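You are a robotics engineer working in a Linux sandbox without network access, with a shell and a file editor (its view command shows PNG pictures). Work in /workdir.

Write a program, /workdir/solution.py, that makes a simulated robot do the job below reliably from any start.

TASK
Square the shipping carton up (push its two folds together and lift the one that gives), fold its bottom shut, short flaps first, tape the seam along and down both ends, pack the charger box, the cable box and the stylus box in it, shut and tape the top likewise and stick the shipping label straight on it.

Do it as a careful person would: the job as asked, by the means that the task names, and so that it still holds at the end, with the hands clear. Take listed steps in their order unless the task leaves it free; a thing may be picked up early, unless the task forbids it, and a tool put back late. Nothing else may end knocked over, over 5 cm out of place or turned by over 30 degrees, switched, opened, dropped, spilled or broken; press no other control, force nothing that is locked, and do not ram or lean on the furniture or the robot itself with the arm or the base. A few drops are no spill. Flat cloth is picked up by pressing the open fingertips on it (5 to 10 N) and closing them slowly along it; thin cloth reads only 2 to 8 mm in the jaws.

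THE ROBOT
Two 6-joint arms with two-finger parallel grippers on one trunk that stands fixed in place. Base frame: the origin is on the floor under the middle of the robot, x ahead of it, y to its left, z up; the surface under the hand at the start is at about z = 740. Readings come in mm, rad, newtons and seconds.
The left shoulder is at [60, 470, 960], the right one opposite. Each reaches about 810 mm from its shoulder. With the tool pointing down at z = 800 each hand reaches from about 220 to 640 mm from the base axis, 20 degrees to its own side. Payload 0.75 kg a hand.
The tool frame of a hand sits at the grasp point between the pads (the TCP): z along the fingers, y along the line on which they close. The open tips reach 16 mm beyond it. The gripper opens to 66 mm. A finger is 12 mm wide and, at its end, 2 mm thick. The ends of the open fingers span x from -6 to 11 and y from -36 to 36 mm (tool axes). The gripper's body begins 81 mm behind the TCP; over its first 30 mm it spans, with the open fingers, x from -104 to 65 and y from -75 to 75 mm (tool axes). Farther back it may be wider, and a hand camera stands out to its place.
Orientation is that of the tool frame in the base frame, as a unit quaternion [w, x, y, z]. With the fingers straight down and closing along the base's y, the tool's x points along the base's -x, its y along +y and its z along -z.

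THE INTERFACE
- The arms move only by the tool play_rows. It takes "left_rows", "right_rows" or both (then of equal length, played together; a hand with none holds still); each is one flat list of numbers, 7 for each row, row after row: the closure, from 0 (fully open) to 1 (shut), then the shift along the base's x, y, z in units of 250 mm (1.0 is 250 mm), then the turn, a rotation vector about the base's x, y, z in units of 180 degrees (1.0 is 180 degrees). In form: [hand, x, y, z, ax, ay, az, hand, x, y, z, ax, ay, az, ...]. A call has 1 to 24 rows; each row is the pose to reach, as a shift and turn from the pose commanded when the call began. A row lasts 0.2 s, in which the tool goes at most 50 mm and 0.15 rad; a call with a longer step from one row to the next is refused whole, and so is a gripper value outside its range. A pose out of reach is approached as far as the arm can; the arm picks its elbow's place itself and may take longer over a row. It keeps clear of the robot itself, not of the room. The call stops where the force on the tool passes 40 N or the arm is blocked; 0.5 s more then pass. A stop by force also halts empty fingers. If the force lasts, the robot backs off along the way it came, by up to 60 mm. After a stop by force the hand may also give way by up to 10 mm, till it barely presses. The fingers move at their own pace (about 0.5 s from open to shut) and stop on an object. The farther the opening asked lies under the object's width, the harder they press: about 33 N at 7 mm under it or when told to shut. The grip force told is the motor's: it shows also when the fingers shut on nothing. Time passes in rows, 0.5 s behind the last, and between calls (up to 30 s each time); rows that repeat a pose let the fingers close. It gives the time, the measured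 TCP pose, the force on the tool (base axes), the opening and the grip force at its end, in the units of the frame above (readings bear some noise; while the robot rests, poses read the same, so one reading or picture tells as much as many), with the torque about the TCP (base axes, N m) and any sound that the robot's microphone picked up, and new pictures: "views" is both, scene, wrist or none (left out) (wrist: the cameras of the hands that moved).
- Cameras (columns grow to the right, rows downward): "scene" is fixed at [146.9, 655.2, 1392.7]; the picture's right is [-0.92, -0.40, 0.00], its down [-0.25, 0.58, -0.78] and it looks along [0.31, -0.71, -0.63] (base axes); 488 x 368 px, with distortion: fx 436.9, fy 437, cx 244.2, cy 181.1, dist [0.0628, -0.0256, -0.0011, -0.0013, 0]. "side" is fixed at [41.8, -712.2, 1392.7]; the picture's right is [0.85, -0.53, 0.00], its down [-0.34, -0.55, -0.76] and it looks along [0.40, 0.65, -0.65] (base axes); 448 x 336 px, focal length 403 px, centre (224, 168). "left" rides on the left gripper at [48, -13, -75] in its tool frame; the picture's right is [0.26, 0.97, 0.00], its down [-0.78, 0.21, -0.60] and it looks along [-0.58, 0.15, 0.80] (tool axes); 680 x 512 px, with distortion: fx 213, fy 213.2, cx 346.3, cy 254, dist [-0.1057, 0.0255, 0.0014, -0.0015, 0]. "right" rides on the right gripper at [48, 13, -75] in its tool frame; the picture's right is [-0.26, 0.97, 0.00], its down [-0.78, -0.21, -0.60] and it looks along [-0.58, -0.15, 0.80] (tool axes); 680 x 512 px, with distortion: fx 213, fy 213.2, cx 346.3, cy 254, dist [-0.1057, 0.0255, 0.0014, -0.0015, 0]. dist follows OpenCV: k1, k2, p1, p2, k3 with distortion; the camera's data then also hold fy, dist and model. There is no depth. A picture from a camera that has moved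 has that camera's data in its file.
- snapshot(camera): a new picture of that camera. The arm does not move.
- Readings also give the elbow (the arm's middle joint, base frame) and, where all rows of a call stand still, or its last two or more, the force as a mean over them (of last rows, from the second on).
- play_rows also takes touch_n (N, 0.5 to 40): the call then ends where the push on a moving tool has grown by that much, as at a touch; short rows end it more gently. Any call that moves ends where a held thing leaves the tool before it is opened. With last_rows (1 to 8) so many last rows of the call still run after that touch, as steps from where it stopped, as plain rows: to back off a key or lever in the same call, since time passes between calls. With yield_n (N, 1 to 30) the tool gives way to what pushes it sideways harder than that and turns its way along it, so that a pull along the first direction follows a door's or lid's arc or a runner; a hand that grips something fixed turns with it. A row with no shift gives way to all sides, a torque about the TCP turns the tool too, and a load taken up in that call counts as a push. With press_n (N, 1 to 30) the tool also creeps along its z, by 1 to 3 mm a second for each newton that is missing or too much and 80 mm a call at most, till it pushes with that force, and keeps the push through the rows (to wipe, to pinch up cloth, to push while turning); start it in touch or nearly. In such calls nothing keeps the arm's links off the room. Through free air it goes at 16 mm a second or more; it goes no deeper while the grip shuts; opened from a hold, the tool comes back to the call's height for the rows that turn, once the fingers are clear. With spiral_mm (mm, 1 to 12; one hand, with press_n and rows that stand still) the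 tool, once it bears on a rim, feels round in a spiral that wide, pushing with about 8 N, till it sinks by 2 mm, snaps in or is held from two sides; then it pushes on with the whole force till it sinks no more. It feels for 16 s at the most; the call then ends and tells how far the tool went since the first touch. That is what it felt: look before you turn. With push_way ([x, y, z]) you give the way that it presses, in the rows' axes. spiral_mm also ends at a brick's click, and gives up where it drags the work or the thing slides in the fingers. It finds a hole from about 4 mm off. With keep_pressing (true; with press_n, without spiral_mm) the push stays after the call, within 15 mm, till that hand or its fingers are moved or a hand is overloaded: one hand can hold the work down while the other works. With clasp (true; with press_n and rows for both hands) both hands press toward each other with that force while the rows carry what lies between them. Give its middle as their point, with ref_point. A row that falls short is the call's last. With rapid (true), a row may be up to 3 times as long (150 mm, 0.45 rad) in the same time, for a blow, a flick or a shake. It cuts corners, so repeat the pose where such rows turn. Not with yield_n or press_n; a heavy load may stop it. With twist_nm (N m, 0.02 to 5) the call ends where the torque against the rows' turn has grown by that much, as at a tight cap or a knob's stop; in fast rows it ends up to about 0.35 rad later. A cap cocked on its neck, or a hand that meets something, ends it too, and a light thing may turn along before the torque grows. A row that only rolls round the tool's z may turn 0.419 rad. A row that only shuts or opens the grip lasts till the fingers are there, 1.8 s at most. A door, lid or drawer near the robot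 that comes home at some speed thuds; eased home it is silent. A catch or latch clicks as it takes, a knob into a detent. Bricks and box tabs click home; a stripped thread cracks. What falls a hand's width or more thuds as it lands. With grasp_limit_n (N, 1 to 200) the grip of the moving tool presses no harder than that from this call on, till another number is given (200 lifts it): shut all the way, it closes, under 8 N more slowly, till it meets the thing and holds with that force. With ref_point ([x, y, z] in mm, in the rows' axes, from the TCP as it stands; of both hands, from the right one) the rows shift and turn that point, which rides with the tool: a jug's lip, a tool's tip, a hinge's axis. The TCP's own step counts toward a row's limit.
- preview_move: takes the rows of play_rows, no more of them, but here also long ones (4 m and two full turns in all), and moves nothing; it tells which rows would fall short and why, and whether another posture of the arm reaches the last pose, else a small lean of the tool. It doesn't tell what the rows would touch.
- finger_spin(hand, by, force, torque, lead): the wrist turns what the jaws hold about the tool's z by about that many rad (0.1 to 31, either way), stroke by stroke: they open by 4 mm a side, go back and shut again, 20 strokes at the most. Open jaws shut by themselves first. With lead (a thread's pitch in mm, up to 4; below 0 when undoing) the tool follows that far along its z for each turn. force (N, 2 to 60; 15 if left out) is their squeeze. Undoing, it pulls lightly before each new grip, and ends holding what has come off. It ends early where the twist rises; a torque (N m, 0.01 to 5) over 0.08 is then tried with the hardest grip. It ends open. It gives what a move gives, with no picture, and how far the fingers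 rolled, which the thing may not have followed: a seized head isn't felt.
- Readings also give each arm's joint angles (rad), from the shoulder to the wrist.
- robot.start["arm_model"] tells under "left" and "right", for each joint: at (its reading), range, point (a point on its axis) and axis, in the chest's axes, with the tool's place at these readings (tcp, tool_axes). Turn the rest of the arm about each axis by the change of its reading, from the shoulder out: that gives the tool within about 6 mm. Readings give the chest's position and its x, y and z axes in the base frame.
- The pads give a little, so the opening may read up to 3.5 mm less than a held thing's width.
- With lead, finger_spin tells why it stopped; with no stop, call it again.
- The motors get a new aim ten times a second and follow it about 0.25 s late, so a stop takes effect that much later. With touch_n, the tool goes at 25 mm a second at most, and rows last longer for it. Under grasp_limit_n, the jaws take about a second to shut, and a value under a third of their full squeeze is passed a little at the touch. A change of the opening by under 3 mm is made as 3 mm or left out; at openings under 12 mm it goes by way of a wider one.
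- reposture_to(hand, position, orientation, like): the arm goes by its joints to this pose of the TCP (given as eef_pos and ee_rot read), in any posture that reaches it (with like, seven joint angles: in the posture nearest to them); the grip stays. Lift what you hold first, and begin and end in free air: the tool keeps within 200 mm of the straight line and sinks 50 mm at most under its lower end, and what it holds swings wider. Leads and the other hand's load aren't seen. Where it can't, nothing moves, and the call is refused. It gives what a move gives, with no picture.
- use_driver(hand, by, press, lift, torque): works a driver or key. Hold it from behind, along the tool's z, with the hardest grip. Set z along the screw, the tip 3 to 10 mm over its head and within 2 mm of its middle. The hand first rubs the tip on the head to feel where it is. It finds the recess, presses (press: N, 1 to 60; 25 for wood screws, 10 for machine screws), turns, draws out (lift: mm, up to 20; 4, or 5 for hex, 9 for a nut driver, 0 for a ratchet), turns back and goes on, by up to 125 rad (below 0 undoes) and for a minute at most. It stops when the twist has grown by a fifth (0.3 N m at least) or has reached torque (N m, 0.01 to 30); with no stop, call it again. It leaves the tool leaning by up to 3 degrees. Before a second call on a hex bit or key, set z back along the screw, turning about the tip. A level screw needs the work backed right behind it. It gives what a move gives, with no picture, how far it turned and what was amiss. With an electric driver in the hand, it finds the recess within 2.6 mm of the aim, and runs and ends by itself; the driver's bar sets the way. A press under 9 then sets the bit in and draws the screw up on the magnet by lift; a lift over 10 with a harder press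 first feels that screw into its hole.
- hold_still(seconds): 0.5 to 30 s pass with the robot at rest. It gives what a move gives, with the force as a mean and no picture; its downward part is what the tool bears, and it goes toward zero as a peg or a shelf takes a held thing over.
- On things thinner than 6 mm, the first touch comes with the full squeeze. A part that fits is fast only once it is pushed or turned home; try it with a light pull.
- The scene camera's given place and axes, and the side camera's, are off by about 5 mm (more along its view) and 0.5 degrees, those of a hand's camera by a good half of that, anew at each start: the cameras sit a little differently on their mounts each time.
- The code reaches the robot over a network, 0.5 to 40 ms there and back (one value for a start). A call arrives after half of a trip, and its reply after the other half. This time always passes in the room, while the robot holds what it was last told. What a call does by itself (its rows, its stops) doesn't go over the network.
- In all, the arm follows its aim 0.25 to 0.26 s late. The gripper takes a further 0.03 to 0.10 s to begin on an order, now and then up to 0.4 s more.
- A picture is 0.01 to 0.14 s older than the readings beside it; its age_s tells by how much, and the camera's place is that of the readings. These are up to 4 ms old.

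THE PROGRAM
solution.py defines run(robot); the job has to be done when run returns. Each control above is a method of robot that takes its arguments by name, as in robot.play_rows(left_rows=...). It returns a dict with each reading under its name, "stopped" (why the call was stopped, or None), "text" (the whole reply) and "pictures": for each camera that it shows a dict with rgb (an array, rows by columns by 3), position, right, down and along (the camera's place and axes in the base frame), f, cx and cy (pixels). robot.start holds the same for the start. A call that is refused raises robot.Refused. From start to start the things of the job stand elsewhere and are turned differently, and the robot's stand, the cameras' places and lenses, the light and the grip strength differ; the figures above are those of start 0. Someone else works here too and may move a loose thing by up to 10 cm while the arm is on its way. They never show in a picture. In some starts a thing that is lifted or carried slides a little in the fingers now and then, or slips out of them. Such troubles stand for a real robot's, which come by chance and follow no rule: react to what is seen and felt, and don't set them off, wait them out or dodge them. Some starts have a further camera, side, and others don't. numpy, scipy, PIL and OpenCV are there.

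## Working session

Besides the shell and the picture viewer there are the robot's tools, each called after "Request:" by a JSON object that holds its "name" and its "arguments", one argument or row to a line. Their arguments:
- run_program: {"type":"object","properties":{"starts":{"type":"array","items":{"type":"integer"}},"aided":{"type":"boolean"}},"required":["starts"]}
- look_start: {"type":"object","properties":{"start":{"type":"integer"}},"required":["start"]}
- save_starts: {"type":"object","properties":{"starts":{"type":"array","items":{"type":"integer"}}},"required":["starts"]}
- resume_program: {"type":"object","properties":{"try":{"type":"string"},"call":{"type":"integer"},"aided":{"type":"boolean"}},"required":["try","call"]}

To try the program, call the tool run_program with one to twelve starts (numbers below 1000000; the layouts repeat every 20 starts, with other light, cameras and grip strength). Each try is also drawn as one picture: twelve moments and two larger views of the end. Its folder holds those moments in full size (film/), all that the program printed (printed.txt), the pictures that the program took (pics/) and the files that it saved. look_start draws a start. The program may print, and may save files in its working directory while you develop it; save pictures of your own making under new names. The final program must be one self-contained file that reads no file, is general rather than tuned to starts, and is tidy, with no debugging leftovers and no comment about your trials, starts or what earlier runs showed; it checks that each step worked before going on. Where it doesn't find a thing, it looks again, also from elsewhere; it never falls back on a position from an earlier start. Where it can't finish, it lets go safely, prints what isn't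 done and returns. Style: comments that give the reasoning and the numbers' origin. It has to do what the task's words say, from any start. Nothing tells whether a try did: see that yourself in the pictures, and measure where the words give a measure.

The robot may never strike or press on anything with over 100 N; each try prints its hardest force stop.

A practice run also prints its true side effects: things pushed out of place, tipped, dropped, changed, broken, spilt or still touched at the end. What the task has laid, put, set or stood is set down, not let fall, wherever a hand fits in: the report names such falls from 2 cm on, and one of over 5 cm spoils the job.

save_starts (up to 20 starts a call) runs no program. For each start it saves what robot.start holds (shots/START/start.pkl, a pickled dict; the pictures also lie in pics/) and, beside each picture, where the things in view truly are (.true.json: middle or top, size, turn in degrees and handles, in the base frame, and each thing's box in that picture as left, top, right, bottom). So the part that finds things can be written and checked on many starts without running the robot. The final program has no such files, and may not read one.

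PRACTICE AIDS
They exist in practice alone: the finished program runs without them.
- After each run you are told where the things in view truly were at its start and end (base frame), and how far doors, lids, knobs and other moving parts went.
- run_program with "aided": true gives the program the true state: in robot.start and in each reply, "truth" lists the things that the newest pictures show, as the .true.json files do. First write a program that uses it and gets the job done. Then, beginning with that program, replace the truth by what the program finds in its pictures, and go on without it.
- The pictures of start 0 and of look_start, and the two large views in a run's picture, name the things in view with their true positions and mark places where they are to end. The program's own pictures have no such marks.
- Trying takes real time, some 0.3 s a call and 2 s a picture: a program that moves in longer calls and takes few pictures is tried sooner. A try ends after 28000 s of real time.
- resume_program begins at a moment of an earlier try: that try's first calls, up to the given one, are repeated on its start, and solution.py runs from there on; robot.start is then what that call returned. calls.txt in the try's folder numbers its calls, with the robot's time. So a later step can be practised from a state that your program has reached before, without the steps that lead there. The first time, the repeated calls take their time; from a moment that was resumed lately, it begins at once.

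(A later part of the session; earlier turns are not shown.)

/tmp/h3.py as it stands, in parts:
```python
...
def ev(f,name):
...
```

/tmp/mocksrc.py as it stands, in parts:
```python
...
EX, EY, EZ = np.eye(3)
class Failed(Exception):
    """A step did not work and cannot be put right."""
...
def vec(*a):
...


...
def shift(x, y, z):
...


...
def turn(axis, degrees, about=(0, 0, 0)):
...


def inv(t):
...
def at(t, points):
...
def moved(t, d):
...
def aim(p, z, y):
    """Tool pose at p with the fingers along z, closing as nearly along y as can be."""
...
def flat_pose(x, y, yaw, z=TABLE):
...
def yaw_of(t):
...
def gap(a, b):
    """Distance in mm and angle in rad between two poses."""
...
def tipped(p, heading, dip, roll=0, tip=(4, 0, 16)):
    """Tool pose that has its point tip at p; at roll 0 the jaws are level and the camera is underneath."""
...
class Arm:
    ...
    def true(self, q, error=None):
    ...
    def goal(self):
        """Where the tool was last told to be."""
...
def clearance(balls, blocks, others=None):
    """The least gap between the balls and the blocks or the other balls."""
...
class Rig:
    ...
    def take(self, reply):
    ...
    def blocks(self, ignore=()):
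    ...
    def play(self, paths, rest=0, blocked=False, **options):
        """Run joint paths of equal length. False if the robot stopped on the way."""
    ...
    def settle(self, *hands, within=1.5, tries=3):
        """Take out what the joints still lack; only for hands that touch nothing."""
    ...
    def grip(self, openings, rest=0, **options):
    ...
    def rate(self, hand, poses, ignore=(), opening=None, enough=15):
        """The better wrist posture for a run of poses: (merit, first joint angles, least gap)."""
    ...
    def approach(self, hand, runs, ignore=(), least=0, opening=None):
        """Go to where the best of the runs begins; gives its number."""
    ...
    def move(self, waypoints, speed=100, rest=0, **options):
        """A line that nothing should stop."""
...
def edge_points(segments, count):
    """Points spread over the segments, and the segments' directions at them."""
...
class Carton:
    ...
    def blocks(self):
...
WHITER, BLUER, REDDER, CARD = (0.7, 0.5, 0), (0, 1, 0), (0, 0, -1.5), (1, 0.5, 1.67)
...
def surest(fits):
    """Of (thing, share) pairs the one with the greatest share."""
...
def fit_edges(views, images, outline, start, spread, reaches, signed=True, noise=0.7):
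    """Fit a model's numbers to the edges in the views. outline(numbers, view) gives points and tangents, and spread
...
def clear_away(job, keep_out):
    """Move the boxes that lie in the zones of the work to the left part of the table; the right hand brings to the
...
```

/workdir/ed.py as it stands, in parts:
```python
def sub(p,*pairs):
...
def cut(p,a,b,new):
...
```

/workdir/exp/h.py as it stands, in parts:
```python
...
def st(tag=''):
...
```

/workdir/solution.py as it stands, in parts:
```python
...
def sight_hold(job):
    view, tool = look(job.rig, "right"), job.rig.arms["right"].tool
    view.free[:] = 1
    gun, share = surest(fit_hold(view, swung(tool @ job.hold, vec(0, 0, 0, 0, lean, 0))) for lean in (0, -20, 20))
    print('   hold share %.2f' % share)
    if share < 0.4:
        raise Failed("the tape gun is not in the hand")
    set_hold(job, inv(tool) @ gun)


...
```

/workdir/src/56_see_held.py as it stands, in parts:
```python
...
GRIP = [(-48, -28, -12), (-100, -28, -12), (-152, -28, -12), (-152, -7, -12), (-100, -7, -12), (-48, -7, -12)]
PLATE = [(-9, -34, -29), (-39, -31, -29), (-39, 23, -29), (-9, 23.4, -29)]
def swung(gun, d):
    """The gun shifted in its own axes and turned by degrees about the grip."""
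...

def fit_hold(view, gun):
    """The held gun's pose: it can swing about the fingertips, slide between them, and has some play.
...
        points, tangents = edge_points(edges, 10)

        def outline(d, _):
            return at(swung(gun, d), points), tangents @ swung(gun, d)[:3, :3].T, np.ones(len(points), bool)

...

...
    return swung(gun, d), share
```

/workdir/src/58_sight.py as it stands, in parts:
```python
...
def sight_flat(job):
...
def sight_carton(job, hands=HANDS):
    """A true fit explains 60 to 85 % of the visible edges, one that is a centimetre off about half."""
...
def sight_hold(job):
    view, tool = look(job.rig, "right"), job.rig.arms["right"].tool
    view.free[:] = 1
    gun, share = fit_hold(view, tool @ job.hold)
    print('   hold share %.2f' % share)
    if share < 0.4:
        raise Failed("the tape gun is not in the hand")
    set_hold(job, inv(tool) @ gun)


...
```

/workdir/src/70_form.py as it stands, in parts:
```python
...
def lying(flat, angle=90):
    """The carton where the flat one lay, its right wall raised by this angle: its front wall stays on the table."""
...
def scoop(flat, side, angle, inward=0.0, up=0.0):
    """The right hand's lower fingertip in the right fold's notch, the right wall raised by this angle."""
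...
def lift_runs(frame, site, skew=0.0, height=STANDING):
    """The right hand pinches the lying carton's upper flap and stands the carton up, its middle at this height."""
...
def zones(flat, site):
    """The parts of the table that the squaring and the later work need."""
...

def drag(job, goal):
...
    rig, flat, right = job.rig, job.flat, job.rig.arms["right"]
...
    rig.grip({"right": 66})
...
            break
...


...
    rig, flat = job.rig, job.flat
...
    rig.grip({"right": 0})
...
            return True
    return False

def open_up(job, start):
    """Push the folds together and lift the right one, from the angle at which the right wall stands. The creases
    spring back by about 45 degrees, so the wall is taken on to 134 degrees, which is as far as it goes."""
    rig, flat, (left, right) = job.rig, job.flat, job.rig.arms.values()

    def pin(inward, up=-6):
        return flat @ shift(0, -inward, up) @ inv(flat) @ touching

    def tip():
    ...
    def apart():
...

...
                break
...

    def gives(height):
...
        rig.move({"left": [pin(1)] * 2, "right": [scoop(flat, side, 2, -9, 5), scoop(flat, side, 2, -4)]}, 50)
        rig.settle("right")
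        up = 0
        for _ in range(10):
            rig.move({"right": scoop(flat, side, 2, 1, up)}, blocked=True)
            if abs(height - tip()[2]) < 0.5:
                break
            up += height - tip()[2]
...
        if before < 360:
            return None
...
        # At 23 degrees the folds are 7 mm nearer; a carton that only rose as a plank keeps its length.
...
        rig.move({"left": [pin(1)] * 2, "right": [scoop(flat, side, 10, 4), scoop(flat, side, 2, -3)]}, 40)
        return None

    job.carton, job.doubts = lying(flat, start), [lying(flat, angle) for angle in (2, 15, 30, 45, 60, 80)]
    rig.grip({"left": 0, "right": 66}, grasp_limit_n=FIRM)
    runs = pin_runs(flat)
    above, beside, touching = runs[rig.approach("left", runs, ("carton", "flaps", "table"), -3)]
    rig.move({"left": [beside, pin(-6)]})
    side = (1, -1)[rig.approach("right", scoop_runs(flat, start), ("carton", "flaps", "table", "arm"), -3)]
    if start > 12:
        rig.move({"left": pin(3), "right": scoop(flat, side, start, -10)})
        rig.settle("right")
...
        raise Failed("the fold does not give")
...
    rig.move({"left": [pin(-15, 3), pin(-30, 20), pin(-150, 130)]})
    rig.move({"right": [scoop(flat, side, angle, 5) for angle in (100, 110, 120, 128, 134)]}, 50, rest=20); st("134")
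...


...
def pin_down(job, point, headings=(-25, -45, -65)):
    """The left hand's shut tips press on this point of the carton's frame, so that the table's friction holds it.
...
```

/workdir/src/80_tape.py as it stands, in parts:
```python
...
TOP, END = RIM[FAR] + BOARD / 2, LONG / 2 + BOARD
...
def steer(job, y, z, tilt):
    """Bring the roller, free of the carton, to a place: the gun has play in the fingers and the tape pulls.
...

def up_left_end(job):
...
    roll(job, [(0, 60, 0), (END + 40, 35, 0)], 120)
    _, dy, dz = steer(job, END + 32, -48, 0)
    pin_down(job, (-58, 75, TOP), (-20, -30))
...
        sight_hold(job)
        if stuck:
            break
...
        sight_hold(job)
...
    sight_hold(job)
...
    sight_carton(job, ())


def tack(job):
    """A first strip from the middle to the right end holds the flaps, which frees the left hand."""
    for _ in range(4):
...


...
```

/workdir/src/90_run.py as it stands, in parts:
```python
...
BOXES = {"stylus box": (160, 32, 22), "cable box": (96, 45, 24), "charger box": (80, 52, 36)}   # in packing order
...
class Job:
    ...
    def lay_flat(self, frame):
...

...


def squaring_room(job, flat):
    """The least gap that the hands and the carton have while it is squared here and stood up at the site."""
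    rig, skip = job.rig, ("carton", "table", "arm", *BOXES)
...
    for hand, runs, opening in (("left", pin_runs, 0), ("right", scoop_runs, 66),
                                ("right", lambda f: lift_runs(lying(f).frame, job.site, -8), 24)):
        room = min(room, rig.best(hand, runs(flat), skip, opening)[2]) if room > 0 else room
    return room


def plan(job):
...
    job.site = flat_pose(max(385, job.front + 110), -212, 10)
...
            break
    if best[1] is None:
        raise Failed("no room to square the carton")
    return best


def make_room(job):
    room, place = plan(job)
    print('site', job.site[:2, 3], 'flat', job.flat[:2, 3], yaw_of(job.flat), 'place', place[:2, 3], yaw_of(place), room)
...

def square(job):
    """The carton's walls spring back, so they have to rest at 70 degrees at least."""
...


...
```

```bash
cd /workdir && python3 - <<'E'
from ed import *
cut('src/56_see_held.py','def fit_hold(view, gun):',None,'''def fit_hold(view, gun):
    """The held gun's pose: it can swing about the fingertips, slide between them, and has some play.
    Its red handle gives that roughly, the sharp edges of its plate exactly."""
    def fit(image, edges, starts, reaches):
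        points, tangents = edge_points(edges, 10)

        def outline(d, _):
            return at(swung(gun, d), points), tangents @ swung(gun, d)[:3, :3].T, np.ones(len(points), bool)

        return surest(fit_edges([view], [image], outline, d, (12, 3, 8, 3, 20, 8), reaches, image.ndim == 2, 0.5 * (image.ndim == 2))
                      for d in starts)

    handle, plate = list(zip(GRIP, GRIP[1:])), [((-39, -29, -25), (-39, 21, -25)), *zip(PLATE, PLATE[1:])]
    d, _ = fit(view.tones @ np.float32(REDDER), handle + [((-39, -9, -25), (-39, -26, -25))],
               [vec(0, 0, 0, 0, lean, 0) for lean in (0, -20, 20)], (15, 12, 8, 5, 3))
    d, share = fit(view.rgb / 100, handle + 2 * plate, [d + vec(x, 0, 0, 0, 0, 0) for x in (0, -3, 3)], (6, 6, 4, 3, 2, 1, 0.7, 0.7))
    return swung(gun, d), share
''')
sub('src/58_sight.py',"surest(fit_hold(view, swung(tool @ job.hold, vec(0, 0, 0, 0, lean, 0))) for lean in (0, -20, 20))","fit_hold(view, tool @ job.hold)")
cut('src/80_tape.py','def up_left_end(job):','def tack(job):','''def up_left_end(job):
    """The upright gun is pressed on the wall by twisting the hand, till the tape is heard to take. Measuring the gun
    anew at each step takes up its play, which would turn the roller off the seam."""
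    roll(job, [(0, 60, 0), (END + 40, 35, 0)], 120)
    _, dy, dz = steer(job, END + 32, -48, 0)
    pin_down(job, (-58, 75, TOP), (-20, -30))
    for twist in range(3, 18, 2):
        stuck = roll(job, [(END + 8 + dy, -48 + dz, 0, twist)])
        sight_hold(job)
        if stuck:
            break
    for z in (-48, -30, -12):
        twist += 1 if roll(job, [(END + 8 + dy, z + dz, 0, twist + 2)], 30) or z == -48 else 3
        sight_hold(job)
    roll(job, [(END + 8 + dy, -2 + dz, 0, twist), (END + 8 + dy, 6 + dz, 0, 3), (END + 6 + dy, 18 + dz, 0, 2)], 30)
    sight_hold(job)
    roll(job, [(END - 10 + dy, 18 + dz, 0, 2), (END - 10 + dy, -4, 0, 2)])
    sight_carton(job, ())


''')
cut('src/70_form.py','def drag(job, goal):','def open_up(job, start):','''def drag(job, goal):
    """Slide the flat carton to this place with the right hand's fingertips pressed on its middle."""
    rig, flat, right = job.rig, job.flat, job.rig.arms["right"]
    holds = [flat @ aim((0, -10, 12.5), turn(EX, lean)[:3, :3] @ -EZ, s * EX) @ shift(0, 0, -16) for lean in (0, 20) for s in (1, -1)]
    way = goal[:3, 3] - flat[:3, 3]
    rig.grip({"right": 66})
    hold = holds[rig.approach("right", [[moved(h, 60 * EZ), h, moved(h, way)] for h in holds], ("carton", "table"))]
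    # A reading of 16 N is some 10 N of true push.
    for depth in range(-4, 13, 2):
        rig.move({"right": moved(hold, -depth * EZ)}, 60)
        if right.force[2] > 16:
            break
    rig.move({"right": moved(right.goal, way)}, 60)
    rig.move({"right": moved(right.goal, (right.goal - right.tool)[:3, 3] * (1, 1, 0))})
    rig.move({"right": moved(right.tool, 70 * EZ)})
    job.lay_flat(moved(flat, way))


def swivel(job, goal):
    """Turn the flat carton to the goal's heading by a push on an edge, near a corner; False if there is no room for it.
    It turns about a point some 75 mm beyond its middle."""
    rig, flat = job.rig, job.flat
    angle = yaw_of(inv(flat) @ goal)
    mirror, pushes = vec(np.sign(angle), 1, 1), []
    for point, way, centre in (((-131, -150, 4), EX, 75 * EY), ((129, 150, 4), -EX, -75 * EY),
                               ((100, -186, 4), EY, -110 * EX), ((-100, 186, 4), -EY, 110 * EX)):
        point, way = point * mirror, way * mirror
        turned = [flat @ turn(EZ, a, centre * mirror) for a in np.linspace(0, angle, 4)]
        tips = [at(flat, point - 10 * way)] + [at(frame, point) for frame in turned] + [at(turned[-1], point - 6 * way)]
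        if lying_room(job, turned[-1]) > min(lying_room(job, flat) - 3, 0):
            pushes += [(gap(turned[-1], goal)[0], turned[-1], [tipped(tip, heading, dip, roll) for tip in
                                                               [tips[0] + 50 * EZ] + tips + [tips[-1] + 50 * EZ]])
                       for heading, dip in ((0, 88), (30, 70), (70, 70)) for roll in (0, 180)]
    rig.grip({"right": 0})
    for _, end, run in sorted(pushes, key=lambda push: push[0]):
        if rig.rate("right", run, ("carton", "table"))[2] > 5:
            rig.approach("right", [run], ("carton", "table"))
            rig.move({"right": run[1:]}, 60)
            job.lay_flat(end)
            return True
    return False


''')
cut('src/70_form.py','    def gives(height):','    job.carton, job.doubts = lying(flat, start)','''    def squeeze(angle, inward, up=0, until=0):
        """Lead the right hand inward till the folds are that near or it reads 22 N, some 17 of them true."""
        for inward in range(inward, 56, 5):
            rig.move({"right": scoop(flat, side, angle, inward, up)}, 40, blocked=True)
            if apart() < until or -right.force @ flat[:3, 1] > 22:
                break
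        return inward

    def gives(height):
        """The fold's edge is 7 mm high, and only a push near its hinge starts the walls apart. Gives the overlap that
        has taken the wall to 23 degrees, or None."""
        rig.move({"left": [pin(1)] * 2, "right": [scoop(flat, side, 2, -9, 5), scoop(flat, side, 2, -4)]}, 50)
        rig.settle("right")
        up = 0
        for _ in range(10):
            rig.move({"right": scoop(flat, side, 2, 1, up)}, blocked=True)
            if abs(height - tip()[2]) < 0.5:
                break
            up += height - tip()[2]
        rig.move({"left": pin(4), "right": scoop(flat, side, 2, 6, up)}, 40, blocked=True)
        inward = squeeze(2, 12, up)
        before = apart(); print('   pushed', tip(), 'up %.1f apart %.1f inward %d' % (up, before, inward)); st()
        if before < 360:
            return None
        rig.move({"right": [scoop(flat, side, angle, inward - less) for angle, less in ((5, 0), (10, 1), (16, 4), (23, 7))]}, 40)
        # At 23 degrees the folds are 7 mm nearer; a carton that only rose as a plank keeps its length.
        inward = squeeze(23, inward - 7, until=before - 4.5); print('   lifted', tip(), 'apart %.1f inward %d' % (apart(), inward)); st('23')
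        if 3.5 < before - apart() < 14:
            return inward
        rig.move({"left": [pin(1)] * 2, "right": [scoop(flat, side, 10, 4), scoop(flat, side, 2, -3)]}, 40)
        return None

''')
cut('src/70_form.py','    if start > 12:\n','    rig.move({"left": [pin(-15, 3)','''    if start > 12:
        rig.move({"left": pin(3), "right": scoop(flat, side, start, -10)})
        rig.settle("right")
        overlap = 12
        rig.move({"right": scoop(flat, side, start, overlap)}, 40)
    elif not (overlap := next(filter(None, map(gives, (9.3, 10.6, 8.0))), None)):
        raise Failed("the fold does not give")
    rig.move({"left": [pin(3)] * 7, "right": [scoop(flat, side, *step) for step in
                                              np.linspace((max(start + 5, 30), overlap), (90, 7), 7)]}, 50); st('90')
''')
cut('src/90_run.py','def squaring_room(job, flat):','def square(job):','''def lying_room(job, flat):
    """The least gap that the flat carton has here. Its near flaps may overhang the table, but not its walls."""
    corners = at(flat, [(x, y, 10) for x in (-117, 0, 117) for y in (-175, -60, 60, 175)])
    return min(clearance(np.c_[corners, np.full(12, 10)], job.rig.blocks(("carton", "table", *BOXES))),
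               corners[:, 0].min() - job.front + 55)


def squaring_room(job, flat):
    """The least gap that the hands and the carton have while it is squared here and stood up at the site."""
    rig, skip = job.rig, ("carton", "table", "arm", *BOXES)
    swing = at(flat, [(x, y, z) for x in (-117, 117) for y in (-35, 100, 185, 280) for z in (60, 110, 150)])
    room = min(lying_room(job, flat), clearance(np.c_[swing, np.full(len(swing), 10)], rig.blocks(skip)))
    for hand, runs, opening in (("left", pin_runs, 0), ("right", scoop_runs, 66),
                                ("right", lambda f: lift_runs(lying(f).frame, job.site, -8), 24)):
        room = min(room, rig.best(hand, runs(flat), skip, opening)[2]) if room > 0 else room
    return room


def plan(job):
    """Choose the site, where the carton stands for all later work, and the place where it is squared: the nearest
    one that has room even if the carton misses it by 6 mm and 2 degrees."""
    job.site = flat_pose(max(385, job.front + 110), -212, 10)
    if (room := squaring_room(job, job.flat)) > 2:
        return room, job.flat
    places = [flat_pose(x, y, yaw) for x in range(300, 500, 10) for y in range(-350, -150, 20) for yaw in (-10, 0, 10, yaw_of(job.flat))]
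    best = (-8, None)
    for place in sorted(places, key=lambda f: np.dot(gap(f, job.flat), (1, 150))):
        room = np.inf
        for miss in ((-6, 0, 2), (6, 0, -2), (6, 0, 2), (-6, 0, -2)):
            room = min(room, squaring_room(job, place @ flat_pose(*miss, 0))) if room > best[0] else room
        best = max(best, (room, place), key=lambda b: b[0])
        if best[0] > 2:
            break
    if best[1] is None:
        raise Failed("no room to square the carton")
    return best


def make_room(job):
    room, place = plan(job)
    print('site', job.site[:2, 3], 'flat', job.flat[:2, 3], yaw_of(job.flat), 'place', place[:2, 3], yaw_of(place), room)
    clear_away(job, zones(place, job.site) + zones(job.flat, job.site)[:1])
    for _ in range(10):
        sight_flat(job); print('   flat', job.flat[:2, 3], round(yaw_of(job.flat), 1))
        if squaring_room(job, job.flat) > min(room, 2) - 1:
            return clear_away(job, zones(job.flat, job.site))
        if not (gap(job.flat, place)[1] > 0.04 and swivel(job, place)):
            drag(job, place)
    raise Failed("the flat carton did not come to its place")


''')
E
cat > /tmp/h4.py <<'E'
import sys; sys.path.insert(0,'/tmp')
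from h3 import *
ev(lambda v,g,t: fit_hold(v,g),'new')
E
python3 /tmp/h4.py; ./mk20 | cut -c1-60 | grep -v " ok"; for s in $(seq 0 19); do echo $s $(grep -h "^site\|^   flat" /tmp/mock$s.txt | sed 's/\(\.[0-9]\)[0-9]*/\1/g' | cut -d' ' -f4- | tr '\n' ' '); done | cut -c1-200
```

```text
new 55 mean [-0.3  0.2] sd [0.2 0.4] worst [0.7 0.7 0.7 0.9 1. ] share 0.78 0.70 0.1s
0 -212.] flat [ 372.4 -184. ] -2.0 place [ 372.4 -184. ] -2.0 7.9 flat [ 372.4 -184. ] -2.0
1 -212.] flat [ 319.7 -298. ] -1.0 place [ 319.7 -298. ] -1.0 7.9 flat [ 319.7 -298. ] -1.0
2 -212.] flat [ 383.2 -283.8] 3.9 place [ 380. -290.] -10.0 2.4 flat [ 383.2 -283.8] 4.0 flat [ 364.9 -282.9] -10.0
3 -212.] flat [ 427.9 -250. ] -19.0 place [ 430. -270.] -10.0 3.1 flat [ 427.9 -250. ] -19.0 flat [ 423.6 -266.7] -10.0
4 -212.] flat [ 375. -249.] 0.0 place [ 350. -270.] 0.0 2.7 flat [ 375. -249.] 0.0 flat [ 350. -270.] 0.0
5 -212.] flat [ 462.9 -249.1] 22.9 place [ 462.9 -249.1] 22.9 18.4 flat [ 462.9 -249.1] 23.0
6 -212.] flat [ 475. -349.] 0.0 place [ 450. -310.] 10.0 4.0 flat [ 475. -349.] 0.0 flat [ 473.3 -329.9] 10.0 flat [ 450. -310.] 10.0
7 -212.] flat [ 427.2 -343.5] 14.9 place [ 340. -350.] -10.0 5.0 flat [ 427.2 -343.5] 15.0 flat [ 394.7 -344.9] -10.0 flat [ 340. -350.] -10.0
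8 -212.] flat [ 348.3 -228.1] 25.0 place [ 340. -290.] -10.0 -5.5 flat [ 348.3 -228.1] 25.0 flat [ 356.9 -293.7] -10.0 flat [ 340. -290.] -10.0
9 -212.] flat [ 336.3 -312.6] -6.0 place [ 320. -330.] -10.0 1.1 flat [ 336.3 -312.6] -6.0 flat [ 335.2 -320.2] -10.0
10 -212.] flat [ 465.5 -224.1] 37.0 place [ 465.5 -224.1] 37.0 10.3 flat [ 465.5 -224.1] 37.0
11 -212.] flat [ 315.4 -314.4] 12.0 place [ 320. -310.] 0.0 2.2 flat [ 315.4 -314.4] 12.0 flat [ 299.8 -316. ] 0.0 flat [ 320. -310.] 0.0
12 -212.] flat [ 442.2 -330.9] -10.0 place [ 390. -310.] -10.0 7.9 flat [ 442.2 -330.9] -10.0 flat [ 390. -310.] -10.0
13 -212.] flat [ 425. -249.] 0.0 place [ 400. -270.] 0.0 2.7 flat [ 425. -249.] 0.0 flat [ 400. -270.] 0.0
14 -212.] flat [ 421.4 -165. ] -2.0 place [ 410. -170.] -10.0 2.0 flat [ 421.4 -165. ] -2.0 flat [ 431.8 -166. ] -10.0 flat [ 410. -170.] -10.0
15 -212.] flat [ 372.1 -329.4] -18.0 place [ 330. -330.] -10.0 5.5 flat [ 372.1 -329.4] -18.0 flat [ 362. -326.8] -10.0 flat [ 330. -330.] -10.0
16 -212.] flat [ 484.7 -350.3] -7.9 place [ 450. -310.] 0.0 16.7 flat [ 484.7 -350.3] -8.0 flat [ 485.8 -335. ] -0.0 flat [ 450. -310.] -0.0
17 -212.] flat [ 475. -349.] 0.0 place [ 400. -330.] 0.0 4.8 flat [ 475. -349.] 0.0 flat [ 400. -330.] 0.0
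18 -212.] flat [ 475. -249.] 0.0 place [ 450. -270.] 0.0 2.7 flat [ 475. -249.] 0.0 flat [ 450. -270.] 0.0
19 -212.] flat [ 401. -206.] 0.0 place [ 370. -230.] 0.0 6.6 flat [ 401. -206.] 0.0 flat [ 370. -230.] 0.0
```

```bash
cd /workdir && wc -l src/*.py && cat go
```

```text
   170 src/10_geom.py
   326 src/20_motion.py
   212 src/30_view.py
   133 src/40_calibrate.py
    77 src/45_carton.py
   197 src/50_see.py
    72 src/55_see_carton.py
    31 src/56_see_held.py
   137 src/58_sight.py
   146 src/60_boxes.py
   381 src/70_form.py
   220 src/80_tape.py
    74 src/85_label.py
   185 src/90_run.py
  2361 total
#!/bin/bash
# go LAST [state.pkl] : build the pipeline (steps < LAST) with the logging harness (real perception)
cd /workdir
{ cat src/*.py exp/h.py exp/go.py exp/chk.py $MORE; echo "LAST=$1"; python3 -c "
import sys
print('STATE=',repr(open(sys.argv[1],'rb').read()) if len(sys.argv)>1 else None)" $2; } > solution.py
python3 -m py_compile solution.py && rm -rf __pycache__
```

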